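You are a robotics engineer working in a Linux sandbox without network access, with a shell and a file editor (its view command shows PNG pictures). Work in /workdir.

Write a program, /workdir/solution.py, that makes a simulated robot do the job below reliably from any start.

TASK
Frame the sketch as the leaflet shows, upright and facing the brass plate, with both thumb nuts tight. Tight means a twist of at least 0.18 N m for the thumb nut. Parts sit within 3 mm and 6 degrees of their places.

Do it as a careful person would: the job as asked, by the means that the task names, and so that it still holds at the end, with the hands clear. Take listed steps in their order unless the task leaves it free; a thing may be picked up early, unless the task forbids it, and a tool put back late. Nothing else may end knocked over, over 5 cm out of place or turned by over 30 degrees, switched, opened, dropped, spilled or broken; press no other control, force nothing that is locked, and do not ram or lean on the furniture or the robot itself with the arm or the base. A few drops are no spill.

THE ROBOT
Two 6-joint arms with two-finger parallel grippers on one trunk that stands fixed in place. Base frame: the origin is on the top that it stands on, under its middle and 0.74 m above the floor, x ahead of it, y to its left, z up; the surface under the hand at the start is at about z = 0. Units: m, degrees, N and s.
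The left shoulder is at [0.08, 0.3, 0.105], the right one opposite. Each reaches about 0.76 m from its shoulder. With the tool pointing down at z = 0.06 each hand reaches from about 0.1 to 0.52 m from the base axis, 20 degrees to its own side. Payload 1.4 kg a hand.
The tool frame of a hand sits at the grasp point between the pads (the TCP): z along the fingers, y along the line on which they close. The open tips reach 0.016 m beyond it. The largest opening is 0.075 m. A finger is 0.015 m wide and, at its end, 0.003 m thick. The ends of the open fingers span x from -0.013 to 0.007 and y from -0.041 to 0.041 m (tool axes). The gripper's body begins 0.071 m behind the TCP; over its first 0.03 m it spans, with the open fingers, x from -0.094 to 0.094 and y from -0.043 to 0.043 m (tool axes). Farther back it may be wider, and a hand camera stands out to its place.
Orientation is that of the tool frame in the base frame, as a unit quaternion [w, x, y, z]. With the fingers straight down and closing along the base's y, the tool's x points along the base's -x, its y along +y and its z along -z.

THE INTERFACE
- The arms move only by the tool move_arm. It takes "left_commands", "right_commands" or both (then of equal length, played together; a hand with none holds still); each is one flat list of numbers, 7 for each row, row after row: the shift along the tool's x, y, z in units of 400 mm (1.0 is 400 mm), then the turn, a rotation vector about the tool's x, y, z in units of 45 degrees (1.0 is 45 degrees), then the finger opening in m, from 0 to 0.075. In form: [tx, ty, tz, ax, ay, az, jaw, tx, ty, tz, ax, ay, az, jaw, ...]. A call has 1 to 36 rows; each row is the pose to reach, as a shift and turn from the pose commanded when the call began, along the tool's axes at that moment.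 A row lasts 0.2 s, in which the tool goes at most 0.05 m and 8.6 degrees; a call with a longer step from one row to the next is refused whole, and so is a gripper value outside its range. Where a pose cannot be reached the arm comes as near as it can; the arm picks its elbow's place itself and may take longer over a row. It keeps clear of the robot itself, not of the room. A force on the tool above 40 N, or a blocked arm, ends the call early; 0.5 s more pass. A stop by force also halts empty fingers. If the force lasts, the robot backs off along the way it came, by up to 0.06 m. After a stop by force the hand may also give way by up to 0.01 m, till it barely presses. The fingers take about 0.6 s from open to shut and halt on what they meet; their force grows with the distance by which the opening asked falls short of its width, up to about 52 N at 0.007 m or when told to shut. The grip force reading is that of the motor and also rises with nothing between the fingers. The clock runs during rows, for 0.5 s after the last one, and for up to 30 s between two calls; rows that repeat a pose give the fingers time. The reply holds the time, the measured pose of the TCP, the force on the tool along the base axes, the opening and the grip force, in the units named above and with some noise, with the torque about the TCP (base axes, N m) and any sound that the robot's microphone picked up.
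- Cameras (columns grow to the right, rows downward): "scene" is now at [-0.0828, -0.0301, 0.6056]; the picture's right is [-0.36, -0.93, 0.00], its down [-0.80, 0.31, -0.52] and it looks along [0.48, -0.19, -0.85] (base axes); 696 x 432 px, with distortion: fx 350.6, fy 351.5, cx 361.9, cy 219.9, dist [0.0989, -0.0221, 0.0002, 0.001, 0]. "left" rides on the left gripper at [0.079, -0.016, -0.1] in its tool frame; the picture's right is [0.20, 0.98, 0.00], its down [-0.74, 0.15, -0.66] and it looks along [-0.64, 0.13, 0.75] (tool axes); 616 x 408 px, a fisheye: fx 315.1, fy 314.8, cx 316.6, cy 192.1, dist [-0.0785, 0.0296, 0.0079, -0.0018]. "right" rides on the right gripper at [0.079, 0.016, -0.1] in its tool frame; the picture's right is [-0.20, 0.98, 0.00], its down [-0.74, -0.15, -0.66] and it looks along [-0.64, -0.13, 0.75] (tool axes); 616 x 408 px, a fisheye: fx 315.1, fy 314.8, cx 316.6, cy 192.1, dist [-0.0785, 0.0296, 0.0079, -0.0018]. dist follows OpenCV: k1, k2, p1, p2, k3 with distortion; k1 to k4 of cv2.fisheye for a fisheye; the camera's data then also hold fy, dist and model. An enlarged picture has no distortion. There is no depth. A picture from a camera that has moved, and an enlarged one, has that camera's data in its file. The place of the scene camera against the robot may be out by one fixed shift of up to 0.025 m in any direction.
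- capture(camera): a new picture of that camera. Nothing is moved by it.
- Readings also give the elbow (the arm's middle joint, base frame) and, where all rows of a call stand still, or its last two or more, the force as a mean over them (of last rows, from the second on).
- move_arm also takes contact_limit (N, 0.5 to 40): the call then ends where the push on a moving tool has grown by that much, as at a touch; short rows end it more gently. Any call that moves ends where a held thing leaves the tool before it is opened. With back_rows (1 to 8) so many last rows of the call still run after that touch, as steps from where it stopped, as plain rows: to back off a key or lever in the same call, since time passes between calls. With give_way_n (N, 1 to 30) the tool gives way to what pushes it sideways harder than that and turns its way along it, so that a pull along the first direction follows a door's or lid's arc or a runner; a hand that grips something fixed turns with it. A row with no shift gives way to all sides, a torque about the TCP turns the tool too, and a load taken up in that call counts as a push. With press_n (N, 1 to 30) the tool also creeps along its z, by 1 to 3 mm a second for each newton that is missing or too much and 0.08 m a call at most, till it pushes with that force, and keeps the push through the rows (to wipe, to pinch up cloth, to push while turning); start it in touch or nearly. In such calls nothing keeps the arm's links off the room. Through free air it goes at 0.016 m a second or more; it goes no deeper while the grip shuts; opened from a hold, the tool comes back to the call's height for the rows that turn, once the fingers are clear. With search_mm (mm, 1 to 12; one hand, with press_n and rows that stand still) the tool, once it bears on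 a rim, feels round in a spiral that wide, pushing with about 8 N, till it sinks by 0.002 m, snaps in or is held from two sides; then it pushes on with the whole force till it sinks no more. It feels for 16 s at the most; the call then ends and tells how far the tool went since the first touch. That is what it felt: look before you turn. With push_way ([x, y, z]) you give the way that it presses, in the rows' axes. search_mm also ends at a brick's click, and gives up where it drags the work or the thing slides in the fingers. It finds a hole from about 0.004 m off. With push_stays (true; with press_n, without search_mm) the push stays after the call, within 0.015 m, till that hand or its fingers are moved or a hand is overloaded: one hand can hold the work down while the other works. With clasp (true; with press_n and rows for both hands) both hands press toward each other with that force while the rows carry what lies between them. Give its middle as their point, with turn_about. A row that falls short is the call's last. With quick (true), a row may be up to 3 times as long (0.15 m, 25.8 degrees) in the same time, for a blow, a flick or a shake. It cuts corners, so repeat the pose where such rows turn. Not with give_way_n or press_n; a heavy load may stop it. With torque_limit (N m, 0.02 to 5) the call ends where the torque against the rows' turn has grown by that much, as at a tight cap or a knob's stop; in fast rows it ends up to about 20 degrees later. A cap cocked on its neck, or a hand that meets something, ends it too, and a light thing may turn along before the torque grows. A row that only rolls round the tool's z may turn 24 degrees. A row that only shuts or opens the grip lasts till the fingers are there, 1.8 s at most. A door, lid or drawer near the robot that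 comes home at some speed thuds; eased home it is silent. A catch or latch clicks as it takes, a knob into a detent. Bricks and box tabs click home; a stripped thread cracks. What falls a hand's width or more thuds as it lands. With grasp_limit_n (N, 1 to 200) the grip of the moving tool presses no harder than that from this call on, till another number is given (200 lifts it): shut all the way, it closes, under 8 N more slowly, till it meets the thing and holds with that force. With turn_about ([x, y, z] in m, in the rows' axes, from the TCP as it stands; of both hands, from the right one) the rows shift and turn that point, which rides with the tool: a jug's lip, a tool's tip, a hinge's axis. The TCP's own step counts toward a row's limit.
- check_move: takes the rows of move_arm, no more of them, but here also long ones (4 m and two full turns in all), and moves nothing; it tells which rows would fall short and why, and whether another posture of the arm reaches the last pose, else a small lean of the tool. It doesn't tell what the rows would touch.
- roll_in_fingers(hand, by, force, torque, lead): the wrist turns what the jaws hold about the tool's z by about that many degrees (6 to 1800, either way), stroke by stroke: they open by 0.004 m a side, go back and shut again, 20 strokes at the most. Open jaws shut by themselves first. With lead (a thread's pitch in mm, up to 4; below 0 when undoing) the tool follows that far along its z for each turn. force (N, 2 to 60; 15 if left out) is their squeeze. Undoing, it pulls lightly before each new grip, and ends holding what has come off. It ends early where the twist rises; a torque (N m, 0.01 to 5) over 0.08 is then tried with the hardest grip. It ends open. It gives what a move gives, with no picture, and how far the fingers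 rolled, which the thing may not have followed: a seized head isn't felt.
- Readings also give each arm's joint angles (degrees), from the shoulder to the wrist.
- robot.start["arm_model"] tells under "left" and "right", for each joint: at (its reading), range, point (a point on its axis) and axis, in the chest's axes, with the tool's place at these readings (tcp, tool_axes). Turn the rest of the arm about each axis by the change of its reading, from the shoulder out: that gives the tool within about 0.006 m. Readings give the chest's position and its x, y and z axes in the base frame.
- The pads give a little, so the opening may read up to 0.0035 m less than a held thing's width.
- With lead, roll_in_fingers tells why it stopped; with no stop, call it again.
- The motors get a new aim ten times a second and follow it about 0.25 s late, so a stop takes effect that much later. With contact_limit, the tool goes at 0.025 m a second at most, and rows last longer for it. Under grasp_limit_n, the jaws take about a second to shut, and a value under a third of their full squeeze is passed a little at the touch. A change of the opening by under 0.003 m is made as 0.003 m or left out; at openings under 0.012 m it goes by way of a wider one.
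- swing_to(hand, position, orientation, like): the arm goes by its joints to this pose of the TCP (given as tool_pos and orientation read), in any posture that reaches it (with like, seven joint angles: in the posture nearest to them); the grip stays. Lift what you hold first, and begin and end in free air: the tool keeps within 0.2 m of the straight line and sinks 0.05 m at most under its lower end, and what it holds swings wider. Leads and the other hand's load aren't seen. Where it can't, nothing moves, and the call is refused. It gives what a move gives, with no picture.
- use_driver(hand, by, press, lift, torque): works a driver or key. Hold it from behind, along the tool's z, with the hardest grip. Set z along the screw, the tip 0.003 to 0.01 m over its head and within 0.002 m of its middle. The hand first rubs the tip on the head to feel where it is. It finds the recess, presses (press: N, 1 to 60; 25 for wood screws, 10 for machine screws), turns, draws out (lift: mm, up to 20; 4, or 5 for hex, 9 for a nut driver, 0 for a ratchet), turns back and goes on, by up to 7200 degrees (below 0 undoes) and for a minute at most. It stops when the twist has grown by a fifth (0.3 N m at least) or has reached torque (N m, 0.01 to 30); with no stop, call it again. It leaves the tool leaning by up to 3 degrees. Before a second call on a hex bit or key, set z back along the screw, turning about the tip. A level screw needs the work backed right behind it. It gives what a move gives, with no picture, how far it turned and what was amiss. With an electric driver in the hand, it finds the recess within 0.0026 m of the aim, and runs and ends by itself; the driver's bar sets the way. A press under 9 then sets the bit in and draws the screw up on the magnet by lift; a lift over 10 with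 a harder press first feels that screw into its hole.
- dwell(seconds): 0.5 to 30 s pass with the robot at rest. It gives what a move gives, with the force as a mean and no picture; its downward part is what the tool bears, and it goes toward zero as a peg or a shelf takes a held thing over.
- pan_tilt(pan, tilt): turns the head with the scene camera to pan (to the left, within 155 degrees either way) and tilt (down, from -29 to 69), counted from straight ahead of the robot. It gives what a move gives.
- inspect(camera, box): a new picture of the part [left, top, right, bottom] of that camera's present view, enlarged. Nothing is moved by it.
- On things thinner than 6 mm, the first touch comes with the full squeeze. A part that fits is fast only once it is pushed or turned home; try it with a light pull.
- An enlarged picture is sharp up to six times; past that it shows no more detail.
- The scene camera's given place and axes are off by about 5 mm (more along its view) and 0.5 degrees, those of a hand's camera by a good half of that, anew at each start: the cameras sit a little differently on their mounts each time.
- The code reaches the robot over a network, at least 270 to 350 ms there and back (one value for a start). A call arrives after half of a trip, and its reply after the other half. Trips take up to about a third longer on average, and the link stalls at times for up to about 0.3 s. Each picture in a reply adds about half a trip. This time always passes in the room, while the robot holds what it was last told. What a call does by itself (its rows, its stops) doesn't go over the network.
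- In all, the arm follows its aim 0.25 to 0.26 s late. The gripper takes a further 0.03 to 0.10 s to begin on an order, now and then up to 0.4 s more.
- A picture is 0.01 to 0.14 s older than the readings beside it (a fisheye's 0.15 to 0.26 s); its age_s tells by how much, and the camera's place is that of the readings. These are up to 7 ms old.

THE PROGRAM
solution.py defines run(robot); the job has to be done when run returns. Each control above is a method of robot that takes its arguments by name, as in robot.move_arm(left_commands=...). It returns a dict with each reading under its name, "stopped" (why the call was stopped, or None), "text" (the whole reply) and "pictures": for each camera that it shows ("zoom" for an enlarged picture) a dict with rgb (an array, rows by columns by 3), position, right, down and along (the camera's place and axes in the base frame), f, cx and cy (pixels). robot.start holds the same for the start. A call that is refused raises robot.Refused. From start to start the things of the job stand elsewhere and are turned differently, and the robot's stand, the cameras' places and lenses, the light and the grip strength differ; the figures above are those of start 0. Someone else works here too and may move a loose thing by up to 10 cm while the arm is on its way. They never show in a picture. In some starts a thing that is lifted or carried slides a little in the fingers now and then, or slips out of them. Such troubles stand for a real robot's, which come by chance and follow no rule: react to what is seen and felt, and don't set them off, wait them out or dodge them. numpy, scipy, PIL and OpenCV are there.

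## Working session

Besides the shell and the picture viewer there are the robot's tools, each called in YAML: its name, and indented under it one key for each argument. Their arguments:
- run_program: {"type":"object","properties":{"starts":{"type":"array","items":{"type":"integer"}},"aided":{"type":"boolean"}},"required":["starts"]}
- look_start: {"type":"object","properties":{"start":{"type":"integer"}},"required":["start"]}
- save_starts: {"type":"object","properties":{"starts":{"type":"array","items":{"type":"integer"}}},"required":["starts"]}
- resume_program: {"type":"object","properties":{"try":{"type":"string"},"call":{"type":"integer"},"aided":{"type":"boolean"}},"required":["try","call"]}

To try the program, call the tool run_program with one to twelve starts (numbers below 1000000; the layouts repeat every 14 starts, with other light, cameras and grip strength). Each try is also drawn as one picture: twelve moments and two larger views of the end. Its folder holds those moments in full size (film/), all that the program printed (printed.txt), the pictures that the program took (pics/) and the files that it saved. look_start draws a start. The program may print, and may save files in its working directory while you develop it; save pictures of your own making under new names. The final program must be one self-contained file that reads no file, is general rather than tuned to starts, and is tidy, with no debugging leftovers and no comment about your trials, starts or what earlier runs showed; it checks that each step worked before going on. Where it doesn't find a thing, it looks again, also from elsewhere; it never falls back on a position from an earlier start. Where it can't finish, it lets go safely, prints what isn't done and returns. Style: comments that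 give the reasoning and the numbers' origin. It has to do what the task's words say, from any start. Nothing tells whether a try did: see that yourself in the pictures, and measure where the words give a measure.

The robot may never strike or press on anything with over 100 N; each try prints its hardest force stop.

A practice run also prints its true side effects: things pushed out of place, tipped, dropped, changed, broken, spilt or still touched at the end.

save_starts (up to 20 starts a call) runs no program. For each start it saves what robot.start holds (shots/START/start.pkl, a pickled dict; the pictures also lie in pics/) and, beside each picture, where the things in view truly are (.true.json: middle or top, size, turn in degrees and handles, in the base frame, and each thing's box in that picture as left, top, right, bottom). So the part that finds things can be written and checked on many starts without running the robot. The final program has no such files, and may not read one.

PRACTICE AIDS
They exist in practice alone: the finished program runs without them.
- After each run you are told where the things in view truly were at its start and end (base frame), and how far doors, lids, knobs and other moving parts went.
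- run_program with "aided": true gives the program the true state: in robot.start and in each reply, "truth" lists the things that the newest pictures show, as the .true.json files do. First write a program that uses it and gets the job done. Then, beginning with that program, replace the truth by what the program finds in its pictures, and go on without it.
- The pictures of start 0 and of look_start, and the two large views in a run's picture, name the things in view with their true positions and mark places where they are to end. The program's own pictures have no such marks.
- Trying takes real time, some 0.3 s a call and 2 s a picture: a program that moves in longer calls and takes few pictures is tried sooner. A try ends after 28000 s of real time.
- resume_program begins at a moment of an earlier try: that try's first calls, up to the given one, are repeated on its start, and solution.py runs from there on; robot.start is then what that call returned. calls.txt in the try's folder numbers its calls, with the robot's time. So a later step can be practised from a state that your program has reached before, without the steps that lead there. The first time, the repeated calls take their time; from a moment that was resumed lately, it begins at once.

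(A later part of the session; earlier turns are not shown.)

```bash
cd /workdir; cat src/60_scene*; ls runs/056_start138 runs/056_start138/film; cat runs/056_start138/printed.txt | tail -20
```

```text
# ---------------------------------------------------------------- looking at the table

class Scene:
    """The robot, the parts, and the ways to find and measure them."""

    def __init__(self, robot):
        self.robot = robot
        belief = self.belief = Belief()
        self.table = Node(belief)
        self.arm, self.idle_arm = Arm(robot, belief, "right"), Arm(robot, belief, "left")
        data = robot.start["pictures"]["scene"]
        self.head = Camera("scene", data, self.table, given_pose(data), spread((12, 12, 16), 0.6))
        self.base = Part(belief, "base", base_shape(), BASE_GRIPS, lift=0.05, mass=0.5)
        self.rack = Part(belief, "rack", rack_shape())
        self.rail = Part(belief, "top rail", rail_shape(), RAIL_GRIPS)
        self.sides = [Part(belief, "side", side_shape(), SIDE_GRIPS, lift=0.045) for _ in range(2)]
        self.nuts = [Part(belief, "thumb nut", nut_shape(), NUT_GRIPS) for _ in range(2)]
        self.sketch = Part(belief, "sketch", sheet_shape(None), sheet_grips(96, 82), lift=0.028)
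        self.mount = Part(belief, "mount", sheet_shape(None, window=True), sheet_grips(96), lift=0.028)
        self.pane = Part(belief, "pane", sheet_shape(None), sheet_grips(96), lift=0.028)
        self.sheets = [self.sketch, self.mount, self.pane]
        self.loose = [self.base, self.rack, self.rail, *self.sides, *self.nuts]
        self.grip = None                     # on the part in the hand
        self.target = None                   # the part that is on its way into the frame, and its seat
        self.setbacks = 0                    # in the step at hand
        self.bounds = np.array([0.44, 0.17])   # the x and y up to which the table holds nothing but the parts

    def parts(self):
        return [part for part in self.loose + self.sheets if part.found]

    def stance(self, part):
        """The pose that the closing fingers give the part. A sheet has 3 degrees of play either way in its slot:
        cocked any more, it would take the rack along. A little forward spares the wrist."""
        if part.parent is not self.rack:
            return part.pose
        return part.pose @ spin(0, 1.5 * DEG - unstep(part.seen_from(self.rack))[3])

    # -- pictures

    def robot_balls(self):
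        balls = [np.c_[arm.balls(arm.q, arm.width)] for arm in (self.arm, self.idle_arm)]
        return np.vstack(balls + [POLE])

    def balls_before(self, camera):
        """The robot's balls in the camera's axes, without those of the camera's own housing."""
        balls = self.robot_balls()
        balls[:, :3] = apply(inv(camera.pose), balls[:, :3])
        return balls[norm(balls[:, :3]) > balls[:, 3] + 0.02]

    def cover(self, camera, part):
        """A test for what the robot and the other parts hide from the camera. The pane hides nothing."""
        balls = self.balls_before(camera) + (0, 0, 0, 1 * MM)
        others = [(camera.seen_from(other), other.shape.boxes) for other in self.parts()
                  if other not in (part, self.pane)]

        def hidden(points):
            covered = behind_balls(points, np.zeros(3), balls)
            for M, boxes in others:
                covered |= behind_boxes(apply(M, points), M[:3, 3], boxes)
            return covered
        return hidden

    def snap(self, camera):
        picture = Picture(self.robot.capture(camera=camera.name)["pictures"][camera.name], camera)
        if camera.table_colour is None:
            # Most of what lies ahead of the robot is bare table.
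            spots = np.mgrid[0.05:0.4:0.01, -0.55:0.15:0.01, 0:1].reshape(3, -1).T
            M = inv(camera.pose)
            spots = spots[picture.shows(M, spots) & ~behind_balls(apply(M, spots), np.zeros(3), self.balls_before(camera))]
            u, v = picture.pixels(M, spots).astype(int).T
            camera.table_colour = np.median(picture.log[v, u], 0)
        return picture

    def zoom(self, camera, points, border=6):
        """An enlarged picture of these points of the room, or None if they aren't in view."""
        if camera.table_colour is None:
            self.snap(camera)
        M, lens = inv(camera.pose), camera.lens
        points = points[lens.shows(M, points, border=0)]
        if len(points) == 0:
            return None
        uv = lens.pixels(M, points)
        middle, half = (uv.min(0) + uv.max(0)) / 2, np.maximum(np.ptp(uv, axis=0) / 2 + border, 30)
        box = np.r_[np.maximum(middle - half, 0), np.minimum(middle + half, lens.size)]
        return Picture(self.robot.inspect(camera=camera.name, box=box.astype(int).tolist())["pictures"]["zoom"], camera)

    def in_view(self, camera, part):
        """The part's edges that the camera should see, as points of the room, one a millimetre."""
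        M = part.seen_from(camera)
        points = part.shape.edges_from(inv(M)[:3, 3])[:, :3]
        points = points[camera.lens.shows(M, points)]
        covered = behind_boxes(points, inv(M)[:3, 3], part.shape.boxes) | self.cover(camera, part)(apply(M, points))
        return apply(part.pose, points[~covered])

    def well_in_view(self, camera, part, share):
        """That share of its edges is in view, or half a metre of them: the frame hides much of the base."""
        whole = len(Match.all_in_view(part.shape, part.seen_from(camera)))
        return len(self.in_view(camera, part)) > min(share * whole, 500)

    # -- measuring

    def measure(self, picture, part):
        """Takes the part's fit into the belief. True: it is there. False: it isn't. None: can't tell."""
        camera = picture.camera
        hidden, M, doubt = self.cover(camera, part), part.seen_from(camera), part.doubt(camera)
        match = best_match(picture, part.shape, M, doubt, hidden)
        if match is None:
            return None
        if match.quality < 0.7 and len(match.points) > 50:
            # A far better fit a little way off shows that the belief was too sure of itself.
            wider = best_match(picture, part.shape, M, doubt + np.diag(spread(2, 0.8) ** 2), hidden)
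            if wider and wider.quality > max(match.quality + 0.15, 0.7):
                match = wider
                self.arm.tool.unsettle()
                part.slide(1, 0.7)
        if not match.convinces(hidden):
            return False
        # A short piece of edge fits in many places, so it counts only if it fits very well.
        if match.quality > 0.5 + 8 / len(match.points):
            self.belief.update(part, camera, match.misfit)
        return True

    def look(self, camera, part, *others):
        """An enlarged picture of the part, in which the others are measured too."""
        points = self.in_view(camera, part)
        if len(points) < 25:
            return None
        doubt = np.sqrt(np.linalg.eigvalsh(part.doubt(camera)[:3, :3]).max())
        border = 6 + 2.5 * doubt * camera.lens.data["f"] / norm(points - camera.pose[:3, 3]).mean()
        picture = self.zoom(camera, points, border)
        for other in others:
            self.measure(picture, other)
        return self.measure(picture, part)

    # -- finding

    def overview(self, camera):
        """Known parts in the picture set the camera right."""
        picture = self.snap(camera)
        for part in (self.base, self.rack, self.rail):
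            if part.parent is self.table and len(self.in_view(camera, part)) > 300:
                self.measure(picture, part)
        return Overview(picture, self.arm.q, self.balls_before(camera))

    def viewpoint(self, picture):
        """Where that picture was taken from, by what is known now."""
        camera = picture.camera
        if camera is self.head:
            return camera.pose
        return self.arm.tool.frames(picture.q)[6] @ camera.seen_from(self.arm.tool)

    def candidates(self, part, pictures):
        """Poses on the table at which the part would cover pixels of its colour in all pictures."""
        cell, views = 4 * MM, []
        xs, ys = np.arange(-0.1, 0.56, cell), np.arange(-0.66, 0.3, cell)
        # The leaflet's drawings and the other work on the table have the parts' colours too.
        unlikely = np.add.outer(3 * np.maximum(xs - 0.44, 0), 2 * np.maximum(ys - 0.15, 0) + 3 * np.maximum(-0.56 - ys, 0))
        for picture in pictures:
            M, free = inv(self.viewpoint(picture)), picture.free.copy()
            for other in self.parts():
                for lo, hi in other.shape.hull if other is not part else ():
                    corners = apply(other.pose, box_corners(lo - 2 * MM, hi + 2 * MM))
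                    if apply(M, corners)[:, 2].min() > 0.02:
                        cv2.fillConvexPoly(free, cv2.convexHull(picture.pixels(M, corners).astype(np.int32)), 0)
            views.append((picture, M, free))
        found = []
        for toppled, rests in enumerate(part.shape.rests):
            length, width, height = np.ptp(apply(rests[0], part.shape.corners()), axis=0)
            seen, coloured = np.zeros((2, len(xs), len(ys)))
            for z in height * np.array([0.15, 0.5, 0.85]):
                grid = np.stack(np.meshgrid(xs, ys, z, indexing="ij"), -1)[:, :, 0]
                for picture, M, free in views:
                    uv = picture.pixels(M, grid)
                    weight = picture.shows(M, grid) * picture.lookup(free, uv) / 3
                    seen += weight
                    coloured += weight * picture.lookup(picture.colours[part.shape.colour], uv)
            reach = np.arange(-34, 35) * cell
            scores, yaws = [], np.arange(0, 180, 6 if length > 0.05 else 45) * DEG

            def share(area):
                area = area / area.sum()
                return cv2.filter2D(coloured, -1, area) / (cv2.filter2D(seen, -1, area) + 0.5)

            for yaw in yaws:
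                along = np.add.outer(reach * np.cos(yaw), reach * np.sin(yaw))
                across = np.add.outer(-reach * np.sin(yaw), reach * np.cos(yaw))
                outside = np.maximum(abs(along) - length / 2, abs(across) - width / 2)
                # Only the rim counts, since sheets may hide the middle; a floor or a door goes on beyond it.
                scores.append(share(abs(outside + 0.007) < 0.007) - 0.6 * share(abs(outside - 0.014) < 0.008))
            score, turn = np.max(scores, 0) - unlikely - 0.1 * toppled, np.argmax(scores, 0)
            for _ in range(4):
                i, j = np.unravel_index(score.argmax(), score.shape)
                found.append((score[i, j], on_table(xs[i], ys[j], yaws[turn[i, j]]), rests))
                score[np.hypot.outer(xs - xs[i], ys - ys[j]) < max(0.03, 0.4 * length)] = 0
        return [f for f in sorted(found, key=lambda f: -f[0]) if f[0] > 0.15]

    def confirm(self, part, spot, rests, camera):
        """Fits the part to an enlarged picture of a candidate, in each way that it could lie there."""
        shape = part.shape
        small = shape.size[0] < 0.05
        slim = np.ptp(apply(rests[0], shape.corners()), axis=0)[0] < 0.05   # its outline doesn't tell its turn

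        def suppose(turn, rest):
            part.put(self.table, spot @ spin(2, turn * DEG) @ rest)
            part.slide(6, 8 if slim else 4)

        suppose(0, rests[0])
        if self.well_in_view(camera, part, 0.6):
            picture, hidden, tried = self.zoom(camera, part.corners(), 16), self.cover(camera, part), []
            for rest in rests:
                period = 360 / shape.turn_symmetry if abs(rest[2, 2]) > 0.5 else 360
                for turn in np.arange(0, period, 20 if slim else 180):
                    suppose(turn, rest)
                    match = best_match(picture, shape, part.seen_from(camera), part.doubt(camera), hidden)
                    # A nut's knurl and gleams offer edges everywhere.
                    merit = match.explained(0.55 if small else 0.4) * (1 + match.marks_seen()) if match else -np.inf
                    tried.append((merit, match, (turn, rest)))
            _, match, way = max(tried, key=lambda entry: entry[0])
            # The leaflet has drawings that fit a small part's edges, but not its colour all over.
            if match and match.quality > 0.6 and match.convinces(hidden) and match.colour_share(hidden) > 0.7 * small:
                suppose(*way)
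                self.belief.update(part, camera, match.misfit)
                return True
        return False
runs/056_start138:
calls.txt
cases.pkl
ck_23_survey.pkl
film
film.png
log.txt
ov
pics
printed.txt
solution.py

runs/056_start138/film:
00_0s.png
01_13s.png
02_26s.png
03_48s.png
04_76s.png
05_96s.png
06_113s.png
07_134s.png
08_162s.png
09_194s.png
10_209s.png
11_247s.png
```

View /workdir/runs/056_start138/film.png

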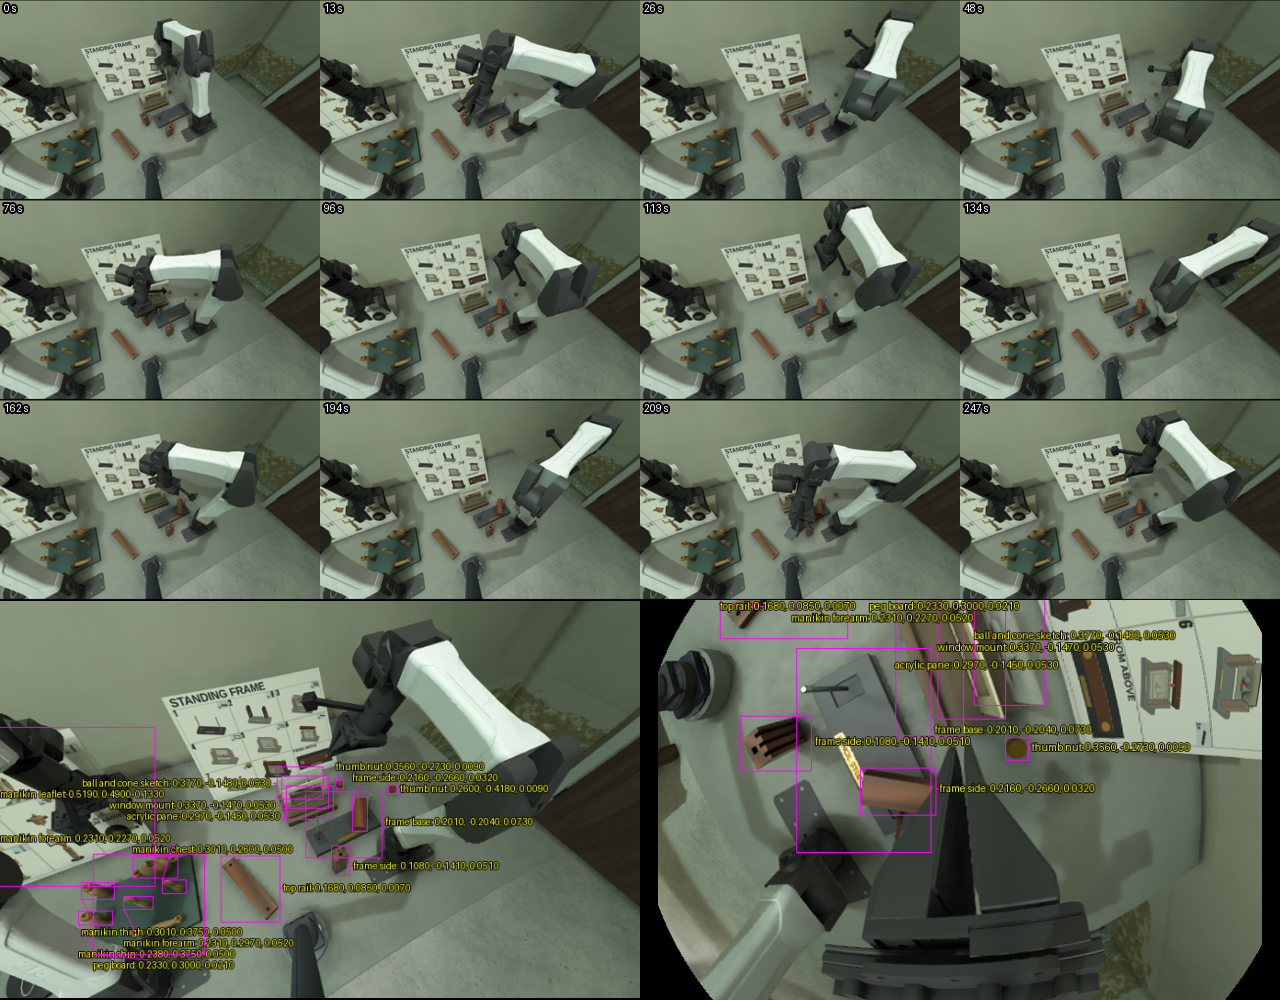

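```bash
cd /workdir; cat dev/f; cat dev/v; dev/f 056_start138 23 62 170 | grep -v "see " | head -60; ls runs/056_start138/pics | tail -30
```

```text
#!/bin/bash
# log lines of a run between two calls: f RUN a b [width]
awk -v a=$2 -v b=$3 '{n=substr($1,2)+0} n>=a && n<=b' /workdir/runs/$1/log.txt | grep -v "see .* -$" | cut -c1-${4:-150}
#!/usr/bin/env python
# montage of overlay files matching patterns in a run: v RUN cols size pat...
import sys,glob,cv2; sys.path.insert(0,'/workdir/dev')
from viz import sheet
r=sorted(glob.glob('/workdir/runs/'+sys.argv[1]+'*'))[-1]; cols=int(sys.argv[2]); w=int(sys.argv[3]); ims=[]
for p in sys.argv[4:]:
    for f in sorted(glob.glob(r+'/ov/'+p+'*') or glob.glob(r+'/'+p+'*.png')or glob.glob(r+'/'+p+'*.jpg')):
        im=cv2.imread(f)[:,:,::-1].copy(); cv2.putText(im,f.split('/')[-1][:-4],(4,18),0,.6,(255,255,0),2); ims.append(im)
sheet(ims[-cols*4:],'/tmp/a.png',cols,w,int(w*.8)); print(len(ims))
[23 92s]   confirm right thumb nut True [ 248. -424.    0.] [ 0.  0. 45.] rests 3 e358/q0.88/s1/c1.00 e169/q0.66/s1/c1.00 e122/q0.62/s1/c1.00 e111/q0.63/s4/c1.00
[23 92s]    at base [ 188.5 -208.7   10. ] yaw -89.3 up [-0. -0.  1.]
[23 92s]    at rack [ 323. -151.   12.] yaw -92.6 up [-0.  0.  1.]
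[23 92s]    at top rail [155.4  81.7   7. ] yaw 20.5 up [0. 0. 1.]
[23 92s]    at side [  95.8 -144.9   51. ] yaw -176.7 up [-0. -0.  1.]
[23 92s]    at side [208.5 -54.4  51. ] yaw 112.5 up [-0.  0.  1.]
[23 92s]    at thumb nut [ 344.1 -278.2    9. ] yaw 41.5 up [-0.  0.  1.]
[23 92s]    at thumb nut [ 247.  -421.4    9. ] yaw 40.9 up [-0.  0.  1.]
[23 92s]    at sketch [ 365.5 -152.9   52.9] yaw -92.6 up [-0.   -0.05  1.  ]
[23 92s]    at mount [ 325.5 -151.1   52.9] yaw -92.6 up [-0.   -0.05  1.  ]
[23 92s]    at pane [ 285.6 -149.3   52.9] yaw -92.6 up [-0.   -0.05  1.  ]
[23 92s]    cal [-0.14  0.75  0.31 -0.19  2.66  1.09] [ 0.    0.03  0.01  0.02 -0.01 -0.  ] [-10.82  -1.57  -0.89   0.37  -1.05   0.04] [-0.29 -1.32  0.36 -0.05  0.04  0.
[23 92s] CHECKPOINT survey
[23 92s] STEP base
[30 107s] site 13.6 21.4 7.1 [200.6 -91.6   0. ] [ -0.  -0. -90.] 1
[30 129s] asked side 0 0 0.20749983886613826
[34 145s] down [0.8 0.5 0.4] [-0.1  0.1  0.2]
[36 149s] width 0.0351 58.6
[39 156s] move_arm | stopped in row 36 (right hand): the held thing left the tool; the comm [0.2978, -0.3126, 0.1748] | right joints allow a turn about the tool's z of: [
[39 156s] TROUBLE stopped in row 36 (right hand): the held thing left the tool; the commanded pose is now the measured one
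096_scene.json
096_scene.png
097_right.json
097_right.png
099_right.json
099_right.png
101_right.json
101_right.png
104_right.json
104_right.png
106_scene.json
106_scene.png
107_right.json
107_right.png
108_zoom.json
108_zoom.png
109_zoom.json
109_zoom.png
112_zoom.json
112_zoom.png
113_zoom.json
113_zoom.png
115_zoom.json
115_zoom.png
116_zoom.json
116_zoom.png
119_zoom.json
119_zoom.png
120_zoom.json
120_zoom.png
```

View /workdir/runs/056_start142/film.png

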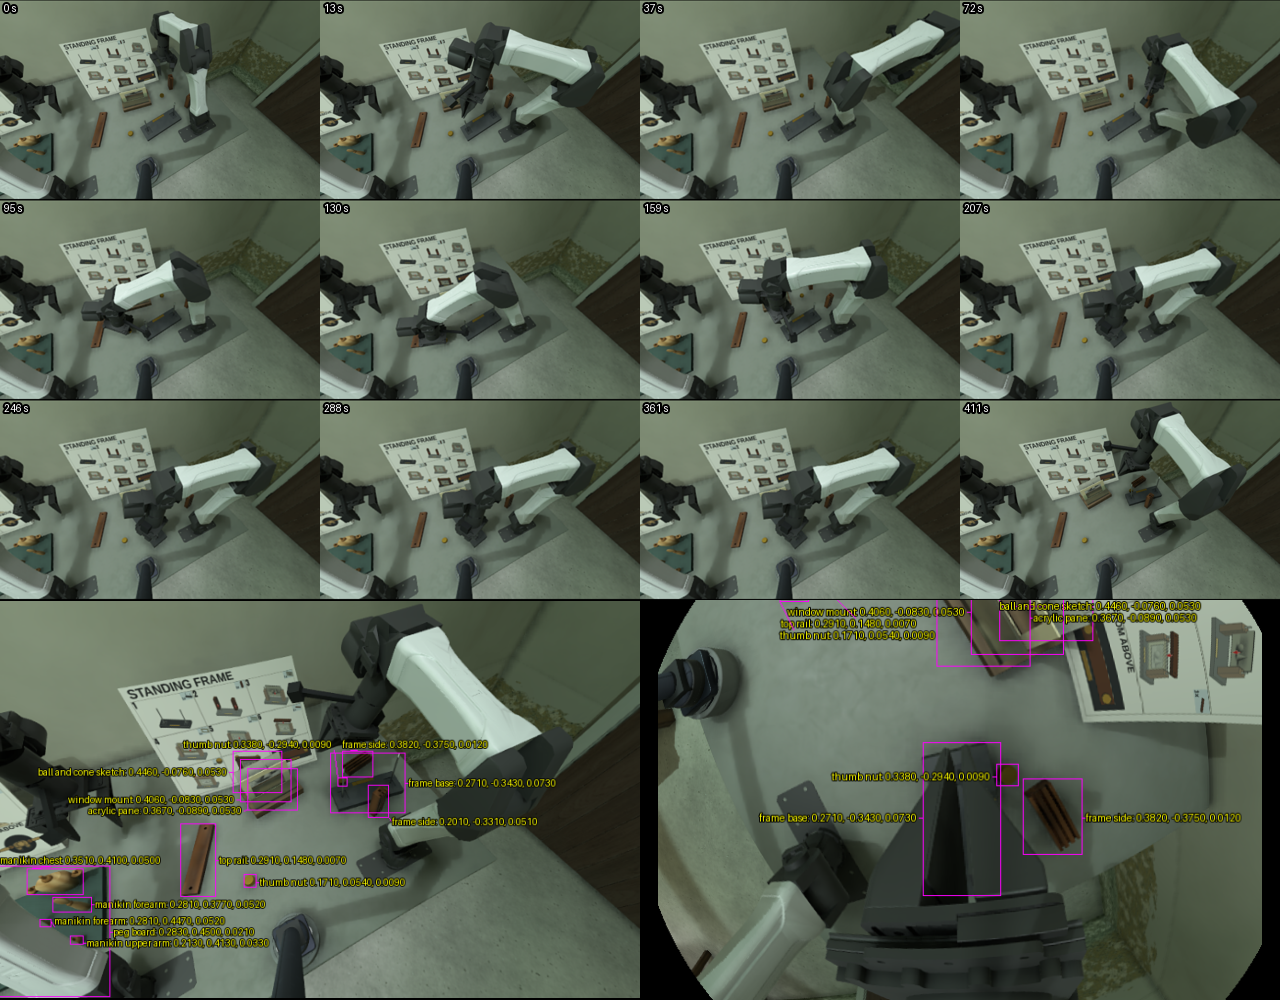

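```bash
cd /workdir; dev/f 056_start142 20 110 230 | grep -v "see " | grep -v confirm | head -70
```

```text
[24 91s]    at base [ 164.4 -138.9   10. ] yaw 96.7 up [0. 0. 1.]
[24 91s]    at rack [367.5 -70.5  12. ] yaw -99.0 up [0. 0. 1.]
[24 91s]    at top rail [288.4 152.    7. ] yaw 157.4 up [-0.  0.  1.]
[24 91s]    at side [ 367.3 -302.3   51. ] yaw -101.7 up [0. 0. 1.]
[24 91s]    at side [ 200.1 -331.7   51. ] yaw 17.9 up [-0. -0.  1.]
[24 91s]    at thumb nut [187.5  23.1   9. ] yaw 48.0 up [ 0. -0.  1.]
[24 91s]    at thumb nut [ 329.6 -222.9    9. ] yaw 42.0 up [-0.  0.  1.]
[24 91s]    at sketch [409.5 -77.2  52.9] yaw -99.0 up [ 0.   -0.05  1.  ]
[24 91s]    at mount [369.9 -70.9  52.9] yaw -99.0 up [ 0.   -0.05  1.  ]
[24 91s]    at pane [330.4 -64.7  52.9] yaw -99.0 up [ 0.   -0.05  1.  ]
[24 91s]    cal [-0.27  0.5  -0.02 -0.65 -0.85  0.83] [ 0.    0.01 -0.    0.02  0.09 -0.  ] [-3.15  2.22 -0.55 -0.04 -0.64 -0.02] [ 1.6  -0.07 -3.22 -0.14  0.19  0.08] [  3.51  -8.6  -14.68  -0.33  -0.04   0.14]
[24 91s] CHECKPOINT survey
[24 91s] STEP base
[31 109s] site 12.7 30.8 7.1 [167.8 -47.1   0. ] [  -0.   -0. -138.] 1
[43 158s] asked thumb nut 12 12 0.8569360974788459
[47 167s] down [ 2.3 -0.7  2. ] [ 0.3  0.5 -0.1]
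[49 169s] width 0.0245 57.6
[54 175s] move_arm | None [0.1223, 0.0639, 0.0287] | right hand out of reach, approached as far as the arm can: row 10 (row 10: the arm would meet the robot's body; short by 0.004 m and 0.0 degrees) ; right joints allow a turn abo
[54 175s] TROUBLE the arm fell short
[62 189s] on spot [-1.4  0.7 -0.1] [-0.1  0.7  0.4]
[68 201s] site 10.4 28.5 4.0 [168.2 -45.2   0. ] [  -0.   -0. -150.] 0
[71 228s] asked base 3 3 0.8029280961094755
[74 233s] down [-0.   0.9  0.8] [-0.1 -0.2  0. ]
[76 234s] width 0.0051 57.7
[81 243s]    WIDER right base ['q0.17 n376', 'q0.20 n384']
[82 245s]    WIDER right base ['q0.47 n390', 'q0.56 n390']
[83 247s] move_arm | stopped in row 17 (right hand): the force on the tool passed its limit [0.1103, -0.092, 0.1526] | right joints allow a turn about the tool's z of: [180.0, -80.0] ; stops so far: 1, the hardest at 41 N ; stoppe
[83 247s] TROUBLE stopped in row 17 (right hand): the force on the tool passed its limit at 41 N (the readings are from after the stop); the commanded pose is now the measured one
[88 253s]    WIDER right base ['q0.28 n388', 'q0.39 n390']
[89 255s]    WIDER right base ['q0.33 n392', 'q0.44 n391']
[90 257s]    WIDER right base ['q0.28 n393', 'q0.32 n390']
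[91 259s]    WIDER right base ['q0.42 n392', 'q0.44 n389']
[92 261s]    WIDER right base ['q0.13 n391', 'q0.15 n393']
[93 265s]    WIDER right base ['q0.30 n390', 'q0.41 n390']
[94 267s]    WIDER right base ['q0.20 n392', 'q0.17 n388']
[95 270s]    WIDER right base ['q0.27 n388', 'q0.29 n384']
[96 272s]    WIDER right base ['q0.17 n381', 'q0.15 n392']
[97 274s]    WIDER right base ['q0.17 n369', 'q0.17 n366']
[98 276s]    WIDER right base ['q0.13 n351', 'q0.18 n302']
[99 278s]    WIDER right base ['q0.18 n394', 'q0.17 n385']
[100 280s]    WIDER right base ['q0.21 n308', 'q0.20 n303']
[101 281s]    WIDER right base ['q0.22 n389', 'q0.20 n380']
[102 284s]    WIDER right base ['q0.18 n308', 'q0.20 n306']
[103 286s]    WIDER right base ['q0.24 n389', 'q0.32 n390']
[104 287s]    WIDER right base ['q0.24 n359', 'q0.23 n348']
[105 289s]    WIDER right base ['q0.24 n380', 'q0.25 n377']
[106 292s]    WIDER right base ['q0.20 n360', 'q0.17 n350']
[107 293s]    WIDER right base ['q0.32 n393', 'q0.38 n391']
[107 293s] TROUBLE the base isn't in the fingers as it was
```

```bash
cd /workdir; cat src/50_arm*
```

```text
# ---------------------------------------------------------------- the arm
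# Its bulk is a set of balls (x, y, z, radius), fitted to its outline in pictures.

def finger_balls():
    """One finger, a flat triangle that thickens toward the palm, with its pad at y = 0."""
    balls = []
    for z, x0, x1, thick in ((14, -6, 6, 4), (9, -10, 7, 4.5), (3, -14, 7, 6), (-4, -20, 8, 7.5), (-13, -30, 9, 10),
                             (-24, -42, 9, 14), (-37, -60, 10, 19), (-50, -80, 11, 24), (-64, -94, 11, 28)):
        r = thick / 2
        balls += [(x, r, z, r) for x in np.linspace(x0 + r, x1 - r, int((x1 - x0) / (1.7 * r)) + 1)]
    return np.array(balls) * MM


FINGER = finger_balls()
PALM = np.array([(x, y, -82, 21) for x in (-74, -53, -32, -11) for y in (-24, 0, 24)]
                + [(-44, 0, z, 32) for z in (-115, -145, -175)] + [(-78, 0, -102, 22)]) * MM
CAMERA = np.array([(88, 17, -112, 18)] + [(x, 8 + x / 10, -119, 9) for x in (0, 16, 32, 48, 64)]) * MM
LIMBS = [np.array(balls) * MM for balls in (
    [(0, 0, -75, 55), (20, 0, -10, 60)],
    [(0, 0, 264, 60), (0, 0, 215, 56)] + [(0, 0, z, 42) for z in (165, 125, 85, 45)],
    [(-55, 0, 40, 56)] + [(-60, 0, z, 40) for z in (90, 130, 170, 210)] + [(-60, 0, 245, 48)],
    [(0, 0, 40, 42), (-45, 0, 74, 40), (-72, 0, 74, 42)])]
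POLE = np.array([(0, 0, 0, 62)] + [(-0.28 * z, 0, z, 30) for z in range(50, 450, 35)]) * MM   # it carries the head

# A slowly moving joint trails its command by this much, and by 0.14 degrees more for each N m that it bears.
FRICTION = np.array([0.45, 0.17, 0.15, 0.75, 0.8, 0.68]) * DEG
STIFFNESS = np.array([80, 80, 80, 10, 10, 10])   # N m a radian, from the sag under a known weight
OPEN = 0.075


class Trouble(Exception):
    """A step went wrong, but may be tried again."""


class Stopped(Trouble):
    """The robot ended a move early."""


class FellShort(Stopped):
    """A row was out of reach."""


class Camera(Node):
    def __init__(self, name, data, parent, local, sigmas):
        super().__init__(parent.belief, parent, local, sigmas)
        self.name, self.lens, self.table_colour = name, Lens(data), None


class Arm:
    def __init__(self, robot, belief, hand):
        self.robot, self.hand = robot, hand
        self.tool = Tool(belief, hand)
        self.note(robot.start)
        self.aim = self.q             # the joint angles last commanded
        self.lost = False             # a stop has made them uncertain
        self.trim = np.zeros(6)       # what a command needs on top to end where it says
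        self.jaw = min(self.width, OPEN)
        self.load = None
        data = robot.start["pictures"][hand]
        mounting = inv(forward(hand, self.q)) @ given_pose(data)
        self.camera = Camera(hand, data, self.tool, mounting, spread((2.5, 2.5, 5), 0.35))

    @property
    def q(self):
        return self.tool.q

    def note(self, reply):
        j = np.array(reply[self.hand + "_joint angles"])
        mirror = -1 if self.hand == "left" else 1
        q = np.array([mirror * j[0], j[1], j[3], j[4], mirror * (j[5] - 90), mirror * j[6]]) * DEG
        # The angles are rounded more coarsely than the TCP's place, so the latter corrects them.
        frames = link_frames(self.hand, q)
        slopes = (adjoint(shift(*-frames[6, :3, 3])) @ joint_twists(frames))[:3]
        miss = reply[self.hand + "_tool_pos"] - frames[6, :3, 3]
        self.tool.read(q + slopes.T @ np.linalg.solve(slopes @ slopes.T + 0.01 * np.eye(3), miss))
        self.width, self.reply = reply[self.hand + "_width"], reply

    def hand_balls(self, width):
        """Fingers first, in the tool's axes."""
        finger, mirror = FINGER + np.multiply.outer(width, [(0, 0.5, 0, 0)]), (1, -1, 1, 1)
        rest = np.vstack([PALM, CAMERA * (mirror if self.hand == "left" else 1)])
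        return np.concatenate([finger, finger * mirror, np.broadcast_to(rest, finger.shape[:-2] + rest.shape)], -2)

    def balls(self, q, width):
        """The hand's balls, then the limbs' from the wrist back to the foot. The width may be one for each posture."""
        frames = self.tool.frames(q)
        groups = [(6, self.hand_balls(width))] + list(enumerate(LIMBS))[::-1]
        centres = np.concatenate([apply(frames[..., link, :, :], balls[..., :3]) for link, balls in groups], -2)
        return centres, np.concatenate([self.hand_balls(0), *LIMBS[::-1]])[:, 3]

    @property
    def foot(self):
        return self.tool.frames(self.q)[0, :3, 3]

    def give(self, q):
        """How far the soft joints yield to the weight in the hand."""
        if self.load is None:
            return 0 * q
        frames = link_frames(self.hand, q)
        middle = apply(frames[..., 6, :, :] @ self.load.local, [self.load.shape.middle])
        torque = np.cross(middle - frames[..., :6, :3, 3], -9.81 * self.load.mass * EZ)
        return (torque * joint_axes(frames)).sum(-1) / STIFFNESS

    def would_reach(self, poses, jaw):
        stops = np.vstack([self.aim, self.tool.readings_for(np.array(poses))])
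        path = np.vstack([np.linspace(a, b, 13)[1:] for a, b in zip(stops, stops[1:])])
        moves = np.array([unstep(M) for M in inv(forward(self.hand, self.aim)) @ forward(self.hand, path)])
        for before, turn in zip(moves[:, 3:], moves[1:, 3:]):
            if norm(turn - before) > np.pi:   # it has wrapped round at a half turn
                turn *= 1 - 2 * np.pi / norm(turn)
        rows = np.c_[moves[:, :3] / 0.4, moves[:, 3:] / (45 * DEG), np.full(len(moves), jaw)]
        try:
            return "fall short" not in self.robot.check_move(**{self.hand + "_commands": rows.ravel().tolist()})["text"]
        except self.robot.Refused:
            return False

    def play(self, path, **options):
        """Commands one row for each set of joint angles."""
        path = np.array(path)
        # A command beyond a joint's end would be changed by the robot, and the rows would then count from elsewhere.
        stops = np.vstack([self.aim, np.clip(path + self.trim - self.give(path), Q_LOW + 0.5 * DEG, Q_HIGH - 0.5 * DEG)])
        poses = forward(self.hand, stops)
        moves = np.array([unstep(M) for M in inv(poses[:-1]) @ poses[1:]])
        counts = np.maximum(norm(moves[:, :3]) / 0.047, norm(moves[:, 3:]) / (8.2 * DEG)).astype(int) + 1   # a row's limits
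        path = np.vstack([np.linspace(a, b, n + 1)[1:] for a, b, n in zip(stops, stops[1:], counts)])
        while len(path):
            moves = np.array([unstep(M) for M in inv(forward(self.hand, self.aim)) @ forward(self.hand, path[:36])])
            # A rotation vector wraps round at a half turn, so a call ends well before that.
            moves = moves[np.maximum.accumulate(norm(moves[:, 3:])) < 120 * DEG]
            rows = np.c_[moves[:, :3] / 0.4, moves[:, 3:] / (45 * DEG), np.full(len(moves), self.jaw)]
            try:
                reply = self.robot.move_arm(**{self.hand + "_commands": rows.ravel().tolist()}, **options)
            except self.robot.Refused as refusal:
                raise Trouble(f"a move was refused ({refusal})")
            self.note(reply)
            self.aim, path = path[len(moves) - 1], path[len(moves):]
            if reply["stopped"]:
                self.lose_aim()
                raise Stopped(reply["stopped"])
            if "out of reach" in reply["text"]:
                self.lose_aim()
                # The command now lies at a joint's end, though friction holds the joint short of it.
                self.aim = np.select([self.aim < Q_LOW + 3 * DEG, self.aim > Q_HIGH - 3 * DEG], [Q_LOW, Q_HIGH], self.aim)
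                raise FellShort("the arm fell short")

    def lose_aim(self):
        """After a stop the robot has set a command of its own. The motors' effort tells how far off that lies."""
        frames = link_frames(self.hand, self.q)
        effort = np.r_[self.reply[self.hand + "_contact_force"], self.reply[self.hand + "_torque"]]
        self.aim = self.q - effort @ adjoint(shift(*-frames[6, :3, 3])) @ joint_twists(frames) / STIFFNESS
        self.lost = True

    def find_aim(self):
        """In free air, the arm settles where the command truly is."""
        for _ in range(2 * self.lost):
            goal = np.clip(self.wanted, Q_LOW + 4 * DEG, Q_HIGH - 4 * DEG)
            self.rock(goal)
            self.aim = self.aim + self.q - goal
        self.lost = False

    @property
    def wanted(self):
        """The readings that the present command stands for."""
        return self.aim - self.trim + self.give(self.aim)

    def levelled(self, q, held):
        """These postures, changed so that the base in the hand doesn't tilt sideways.
        From about 6 degrees on, it would swing round the rod that it hangs by."""
        hands = self.tool.frames(q)[:, 6]
        loads = hands @ held
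        hands[:, :3, :3] = (loads @ spin(0, -np.arctan2(loads[:, 2, 1], loads[:, 2, 2])) @ inv(held))[:, :3, :3]
        return self.tool.readings_for(hands)

    def glide(self, *stops):
        """Through these joint angles in free air, easing in and out at each."""
        heavy = self.load is not None and self.load.heavy
        path, pace = [self.wanted], 1.0 if self.load is None else 0.4 if heavy else 0.7
        for stop in stops:
            start = path[-1]
            poses = forward(self.hand, np.linspace(start, stop, 9))
            moves = np.array([unstep(M) for M in inv(poses[:-1]) @ poses[1:]])
            # At the eased move's fastest, a row goes 40 mm or turns 7 degrees.
            rows = 8 * np.pi / 2 * max(norm(moves[:, :3]).max() / 0.04, norm(moves[:, 3:]).max() / (7 * DEG))
            fractions = (1 - np.cos(np.linspace(0, np.pi, int(rows / pace) + 3)[1:])) / 2
            path += list(start + np.outer(fractions, stop - start))
        path = np.array(path[1:] + path[-1:])
        self.play(self.levelled(path, self.load.seen_from(self.tool)) if heavy else path)

    def friction(self, q):
        return FRICTION + 0.14 * DEG * abs(gravity_load(link_frames(self.hand, q)) + self.give(q) * STIFFNESS)

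    def follow(self, path, **options):
        """Keeps close to a path of readings, each joint commanded ahead by its friction."""
        travel = np.gradient(np.vstack([self.q, path]), axis=0)[1:] * len(path)
        led = path + self.friction(path) * np.clip(travel / (0.4 * DEG), -1, 1)
        self.play([*led, *[led[-1]] * 4, path[-1]], **options)

    def straight(self, M, mm_a_row=6):
        """Takes the true tool along a straight line to the pose M."""
        move = unstep(inv(self.tool.pose) @ M)
        rows = int(max(norm(move[:3]) / (mm_a_row * MM), norm(move[3:]) / (mm_a_row * 0.5 * DEG))) + 2
        path = self.tool.readings_for(between(self.tool.pose, M, np.arange(1, rows + 1) / rows))
        if range_left(path).min() < -1.5 * DEG:
            raise Trouble("a straight move is out of reach")
        self.follow(np.clip(path, Q_LOW, Q_HIGH))

    def rock(self, q, rocked=True):
        """Friction would leave each joint up to a degree short. Rocking them about the goal, less and less,
        leaves about a tenth."""
        if abs(q - self.wanted).max() > 1.5 * DEG:
            self.glide(q)
        swings = np.convolve(np.repeat([1.5, -1.4, 1.3, -1.2, 1.1, -1, 0.9, -0.8, 0.7, -0.6, 0.5, 0], 3), [0.5, 0.5])[:36]
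        self.play(q + np.outer(swings, np.maximum(self.friction(q) * (1.1, 0.8, 1.15, 1, 1.1, 1.3), 0.5 * DEG) * rocked))

    def settle(self, q, joints=6):
        """Rocks the first so many joints to these readings. What they still miss is put down to the trim."""
        rocked = np.arange(6) < joints
        self.rock(q, rocked)
        miss = (q - self.q) * rocked
        self.trim = np.clip(self.trim + np.where(abs(miss) > 0.25 * DEG, 0.85, 0.4) * miss, -2.5 * DEG, 2.5 * DEG)

    def point_slopes(self, point):
        """How each joint moves a point that rides with the tool: 3x6."""
        return (adjoint(shift(*-point)) @ joint_twists(self.tool.frames(self.q)))[:3]

    def dip(self, points, depths):
        """Lowers each point by at least its depth, by the shoulder alone. At the shoulder's height
        that is straight down, and friction, which holds the other joints, can't lead it astray."""
        turn = max(-depth / self.point_slopes(point)[2, 1] for point, depth in zip(points, depths))
        self.follow(self.q + np.outer(np.linspace(0, turn, 7)[1:], np.eye(6)[1]))

    def rise(self, height):
        """Straight up by that much, or as far as the joints allow."""
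        path = self.tool.readings_for(np.array([shift(z=z) @ self.tool.pose for z in np.linspace(0, height, 10)[1:]]))
        path = path[np.minimum.accumulate(range_left(path)) > min(range_left(self.q) - 1.5 * DEG, 0)]
        if len(path):
            with contextlib.suppress(FellShort):
                self.follow(np.clip(path, Q_LOW, Q_HIGH))

    def set_jaw(self, width):
        self.jaw = min(width, OPEN)
        self.play([self.wanted] * 4)
```

```bash
cd /workdir; dev/f 056_start142 68 90 420 ; ls runs/056_start142/ov | head -100 | tr '\n' ' '; sed -n 66,90p runs/056_start142/calls.txt | cut -c1-200
```

```text
[68 200s]    see scene thumb nut True n98 q0.89 s3 c1.00 [-2.4  0.2 -0. ] [-0.  0.  2.]
[68 201s] site 10.4 28.5 4.0 [168.2 -45.2   0. ] [  -0.   -0. -150.] 0
[71 228s] asked base 3 3 0.8029280961094755
[73 232s]    see right base True n394 q0.91 s3 c0.94 [-0.5 -0.7 -0.2] [-0.4  0.2 -0.1]
[74 233s] down [-0.   0.9  0.8] [-0.1 -0.2  0. ]
[75 234s]    see right base True n393 q0.91 s1 c0.89 [0.4 0.1 0.2] [-0.  -0.   0.1]
[76 234s] width 0.0051 57.7
[78 237s]    see right base True n367 q0.90 s2 c0.95 [ 1.2 -0.3 -1.9] [-0.3 -0.7 -0. ]
[81 243s]    WIDER right base ['q0.17 n376', 'q0.20 n384']
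[81 243s]    see right base False n384 q0.20 s15 c0.52 [ 1.7 17.2 -7.3] [ 1.2  0.5 -6.5]
[82 245s]    WIDER right base ['q0.47 n390', 'q0.56 n390']
[82 245s]    see right base True n390 q0.56 s47 c0.92 [  1.4  29.  -52.6] [  0.9  -0.8 -19.6]
[83 247s] move_arm | stopped in row 17 (right hand): the force on the tool passed its limit [0.1103, -0.092, 0.1526] | right joints allow a turn about the tool's z of: [180.0, -80.0] ; stops so far: 1, the hardest at 41 N ; stopped in row 17 (right hand): the force on the tool passed its limit at 41 N (the readings are from after the stop); the commanded pose is now the measured one
[83 247s] TROUBLE stopped in row 17 (right hand): the force on the tool passed its limit at 41 N (the readings are from after the stop); the commanded pose is now the measured one
[85 248s]    see scene top rail True n400 q0.93 s0 c1.00 [-0.  -0.1 -0.1] [0. 0. 0.]
[86 249s]    see scene side True n295 q0.95 s1 c0.99 [ 0.1 -0.1 -0. ] [-0.  -0.   0.1]
[87 250s]    see scene thumb nut True n126 q0.87 s0 c1.00 [-0. -0.  0.] [ 0. -0. -1.]
[88 253s]    WIDER right base ['q0.28 n388', 'q0.39 n390']
[88 253s]    see right base False n390 q0.39 s49 c0.96 [  3.2  33.  -53.5] [  7.   -0.5 -20.6]
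[89 255s]    WIDER right base ['q0.33 n392', 'q0.44 n391']
[89 255s]    see right base False n391 q0.44 s29 c0.96 [  2.6  32.9 -55. ] [  6.8  -0.5 -19.7]
[90 257s]    WIDER right base ['q0.28 n393', 'q0.32 n390']
[90 257s]    see right base False n390 q0.32 s55 c0.79 [  5.3  22.7 -48.2] [  1.9  -2.9 -19.5]
0006_01_cf_scene_base.jpg 0007_02_cf_scene_toprail.jpg 0008_03_right_base.jpg 0008_04_right_toprail.jpg 0010_05_right_base.jpg 0012_06_right_base.jpg 0014_07_right_base.jpg 0016_08_scene_base.jpg 0016_09_scene_toprail.jpg 0017_10_right_base.jpg 0018_11_cf_scene_rack.jpg 0019_12_cf_scene_side.jpg 0020_13_cf_scene_thumbnut.jpg 0021_14_cf_scene_thumbnut.jpg 0024_15_cf_right_side.jpg 0025_16_scene_base.jpg 0026_17_scene_rack.jpg 0027_18_scene_toprail.jpg 0028_19_scene_side.jpg 0029_20_scene_side.jpg 0030_21_scene_thumbnut.jpg 0031_22_scene_thumbnut.jpg 0045_23_right_thumbnut.jpg 0048_24_right_thumbnut.jpg 0051_25_right_thumbnut.jpg 0053_26_right_thumbnut.jpg 0056_27_scene_base.jpg 0057_28_right_thumbnut.jpg 0061_29_right_thumbnut.jpg 0065_30_cf_right_thumbnut.jpg 0066_31_right_thumbnut.jpg 0067_32_scene_base.jpg 0068_33_scene_thumbnut.jpg 0073_34_right_base.jpg 0075_35_right_base.jpg 0078_36_right_base.jpg 0081_37_right_base.jpg 0082_38_right_base.jpg 0085_39_scene_toprail.jpg 0086_40_scene_side.jpg 0087_41_scene_thumbnut.jpg 0088_42_right_base.jpg 0089_43_right_base.jpg 0090_44_right_base.jpg 0091_45_right_base.jpg 0092_46_right_base.jpg 0093_47_right_base.jpg 0094_48_right_base.jpg 0095_49_right_base.jpg 0096_50_right_base.jpg 0097_51_right_base.jpg 0098_52_right_base.jpg 0099_53_right_base.jpg 0100_54_right_base.jpg 0101_55_right_base.jpg 0102_56_right_base.jpg 0103_57_right_base.jpg 0104_58_right_base.jpg 0105_59_right_base.jpg 0106_60_right_base.jpg 0107_61_right_base.jpg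 0109_62_scene_toprail.jpg 0110_63_scene_side.jpg 0111_64_scene_thumbnut.jpg 0112_65_right_base.jpg 0113_66_right_base.jpg 0114_67_right_base.jpg 0115_68_right_base.jpg 0116_69_right_base.jpg 0117_70_right_base.jpg 0118_71_right_base.jpg 0119_72_right_base.jpg 0120_73_right_base.jpg 0121_74_right_base.jpg 0122_75_right_base.jpg 0123_76_right_base.jpg 0124_77_right_base.jpg 0125_78_right_base.jpg 0126_79_right_base.jpg 0127_80_right_base.jpg 0128_81_right_base.jpg 0129_82_right_base.jpg 0130_83_right_base.jpg 0131_84_right_base.jpg 0133_85_scene_toprail.jpg 0134_86_scene_side.jpg 0135_87_scene_thumbnut.jpg 0136_88_right_base.jpg 0137_89_right_base.jpg 0138_90_right_base.jpg 0139_91_right_base.jpg 0140_92_right_base.jpg 0141_93_right_base.jpg 0142_94_right_base.jpg 0143_95_right_base.jpg 0144_96_right_base.jpg 0145_97_right_base.jpg 0146_98_right_base.jpg 0147_99_right_base.jpg 0148_00_right_base.jpg 66 139.6 s inspect
67 140.3 s inspect
68 140.9 s inspect
69 150.7 s check_move
70 151.0 s check_move
71 151.3 s check_move
72 158.8 s move_arm
73 159.2 s inspect
74 163.7 s move_arm
75 164.0 s inspect
76 166.4 s move_arm
77 170.2 s move_arm
78 170.6 s inspect
79 179.1 s move_arm
80 186.3 s move_arm
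81 186.6 s inspect
82 187.6 s inspect
83 192.3 s move_arm
84 196.0 s move_arm
85 196.3 s inspect
86 196.8 s inspect
87 197.3 s inspect
88 197.9 s inspect
89 198.9 s inspect
90 199.8 s inspect
```

```bash
cd /workdir; dev/v 056_start142 3 520 0075 0078 0081 0082 0088 0092; cat src/20_shapes* | head -130
```

```text
6
# ---------------------------------------------------------------- the parts' shapes
# Sizes in millimetres, measured from close pictures. Each part's origin is the middle of its foot.

class Shape:
    """What a part looks like (its edges, a sample every millimetre) and the boxes that it fills."""

    def __init__(self, colour):
        self.colour = colour
        self.samples = np.zeros((0, 13))   # point, direction, the two faces' normals, number of the edge
        self.rounds = []                   # upright cylinders, whose outline depends on the view
        self.boxes = []
        self.hull = []                     # fewer boxes, to keep clear of
        self.brass_marks = []              # points that tell its front from its back
        self.rests = [[np.eye(4)]]         # the ways in which it can lie on the table, grouped by outline
        self.twins = [np.eye(4)]           # the turns that leave it as good as it was
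        self.turn_symmetry = 2             # how often it looks the same in a full turn, when upright

    def add_samples(self, points, directions, one, other):
        columns = np.broadcast_arrays(np.asarray(points) * MM, directions, one, other)
        number = np.full((len(points), 1), len(self.samples))
        self.samples = np.vstack([self.samples, np.hstack([*columns, number])])

    def edge(self, a, b, one, other):
        a, b = np.array(a, float), np.array(b, float)
        n = max(1, round(norm(b - a)))
        self.add_samples(a + np.outer((np.arange(n) + 0.5) / n, b - a), (b - a) / norm(b - a), one, other)

    def line_loop(self, corners, normal):
        for a, b in zip(corners, corners[1:] + corners[:1]):
            self.edge(a, b, normal, normal)

    def rectangle(self, x0, x1, y0, y1, z, normal=EZ):
        self.line_loop([(x0, y0, z), (x1, y0, z), (x1, y1, z), (x0, y1, z)], normal)

    def circle(self, x, radius, z, normal=EZ, rim=False):
        for quarter in range(4):
            n = int(np.ceil(radius * np.pi / 2))
            angle = (quarter + (np.arange(n) + 0.5) / n) * np.pi / 2
            out = np.c_[np.cos(angle), np.sin(angle), np.zeros(n)]
            self.add_samples((x, 0, z) + radius * out, np.cross(EZ, out), normal, out if rim else normal)

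    def prism(self, outline, foot, top):
        """The outline runs anticlockwise. Inside corners lie in the dark and are left out."""
        corners, height = np.c_[outline, np.full(len(outline), foot)], top - foot
        runs = np.roll(corners, -1, 0) - corners
        normals = np.cross(runs / norm(runs)[:, None], EZ)
        for i, (a, run) in enumerate(zip(corners, runs)):
            self.edge(a, a + run, normals[i], -EZ)
            self.edge(a + height * EZ, a + run + height * EZ, normals[i], EZ)
            if np.cross(normals[i - 1], normals[i])[2] > 0:
                self.edge(a, a + height * EZ, normals[i - 1], normals[i])

    def fill(self, lo, hi):
        self.boxes.append(np.array([lo, hi], float) * MM)

    def block(self, length, width, height, bevel=0.0):
        x, y = length / 2, width / 2
        self.prism([(-x, -y), (x, -y), (x, y), (-x, y)], bevel, height)
        self.set_size(length, width, height)

    def set_size(self, *size):
        self.size = np.array(size) * MM
        self.hull.append(np.array([self.size * (-0.5, -0.5, 0), self.size * (0.5, 0.5, 1)]))

    @property
    def middle(self):
        return self.size * EZ / 2

    def corners(self):
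        return box_corners(*self.hull[0])

    def skin(self):
        """Points on the hull, at most 15 mm apart."""
        points = []
        for lo, hi in self.hull:
            steps = [np.linspace(a, b, int((b - a) / (15 * MM)) + 2) for a, b in zip(lo, hi)]
            grid = np.array(list(itertools.product(*steps)))
            points.append(grid[((grid == lo) | (grid == hi)).any(1)])
        return np.vstack(points)

    def edges_from(self, eye):
        """The samples on edges that face the eye, which is given in the part's axes."""
        towards = eye - self.samples[:, :3]
        facing = np.maximum((towards * self.samples[:, 6:9]).sum(1), (towards * self.samples[:, 9:12]).sum(1))
        found = [self.samples[facing > 0]]
        for x, radius, z0, z1 in self.rounds:
            away = eye[:2] - (x * MM, 0)
            for side in (-1, 1):
                angle = heading(away) + side * np.arccos(min(1, radius * MM / norm(away)))
                outline = np.zeros((round(z1 - z0), 13))
                outline[:, :2] = np.array([x + radius * np.cos(angle), radius * np.sin(angle)]) * MM
                outline[:, 2] = (z0 + 0.5 + np.arange(len(outline))) * MM
                outline[:, 5], outline[:, 12] = 1, -len(found)
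                found.append(outline)
        return np.vstack(found)


ROD_X, ROD_TOP = 79 * MM, 145 * MM
BASE_TOP, POCKET_FLOOR, SIDE_TOP = 20 * MM, 16 * MM, 118 * MM
HOLE_X = 3 * MM            # a side's hole lies this far behind its middle
GROOVE_PITCH = 11.2 * MM
SLOT_PITCH, SLOT_FLOOR = 40 * MM, 5 * MM


def base_shape():
    """The brass plate marks the front, which is toward -y."""
    shape = Shape("slate")
    shape.block(210, 80, 20, bevel=1.8)
    shape.fill((-105, -40, 1.8), (105, 40, 20))
    shape.rectangle(-35, 35, -37, -25, 20.6)
    shape.brass_marks = np.array([(x, -31, 20) for x in range(-30, 31, 5)]) * MM
    shape.turn_symmetry = 1
    for side in (-1, 1):
        shape.rectangle(side * 63, side * 89, -19, 19, 20.1)
        shape.rounds.append((side * 79, 2.7, 24, 127))
        shape.circle(side * 79, 1.9, 145.5)
        shape.fill((side * 79 - 2.1, -2.1, 20), (side * 79 + 2.1, 2.1, 144.5))
        shape.hull.append(np.array([(side * 79 - 3, -3, 0), (side * 79 + 3, 3, 146)]) * MM)
    return shape


def side_shape():
    """The three grooves are on the face toward -x."""
    shape = Shape("wood")
    outline = [(12, -18), (12, 18), (-12, 18)]
    for y in (11.2, 0, -11.2):
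        outline += [(-12, y + 2.25), (-5, y + 2.25), (-5, y - 2.25), (-12, y - 2.25)]
    shape.prism(outline + [(-12, -18)], 0, 102)
    shape.set_size(24, 36, 102)
```

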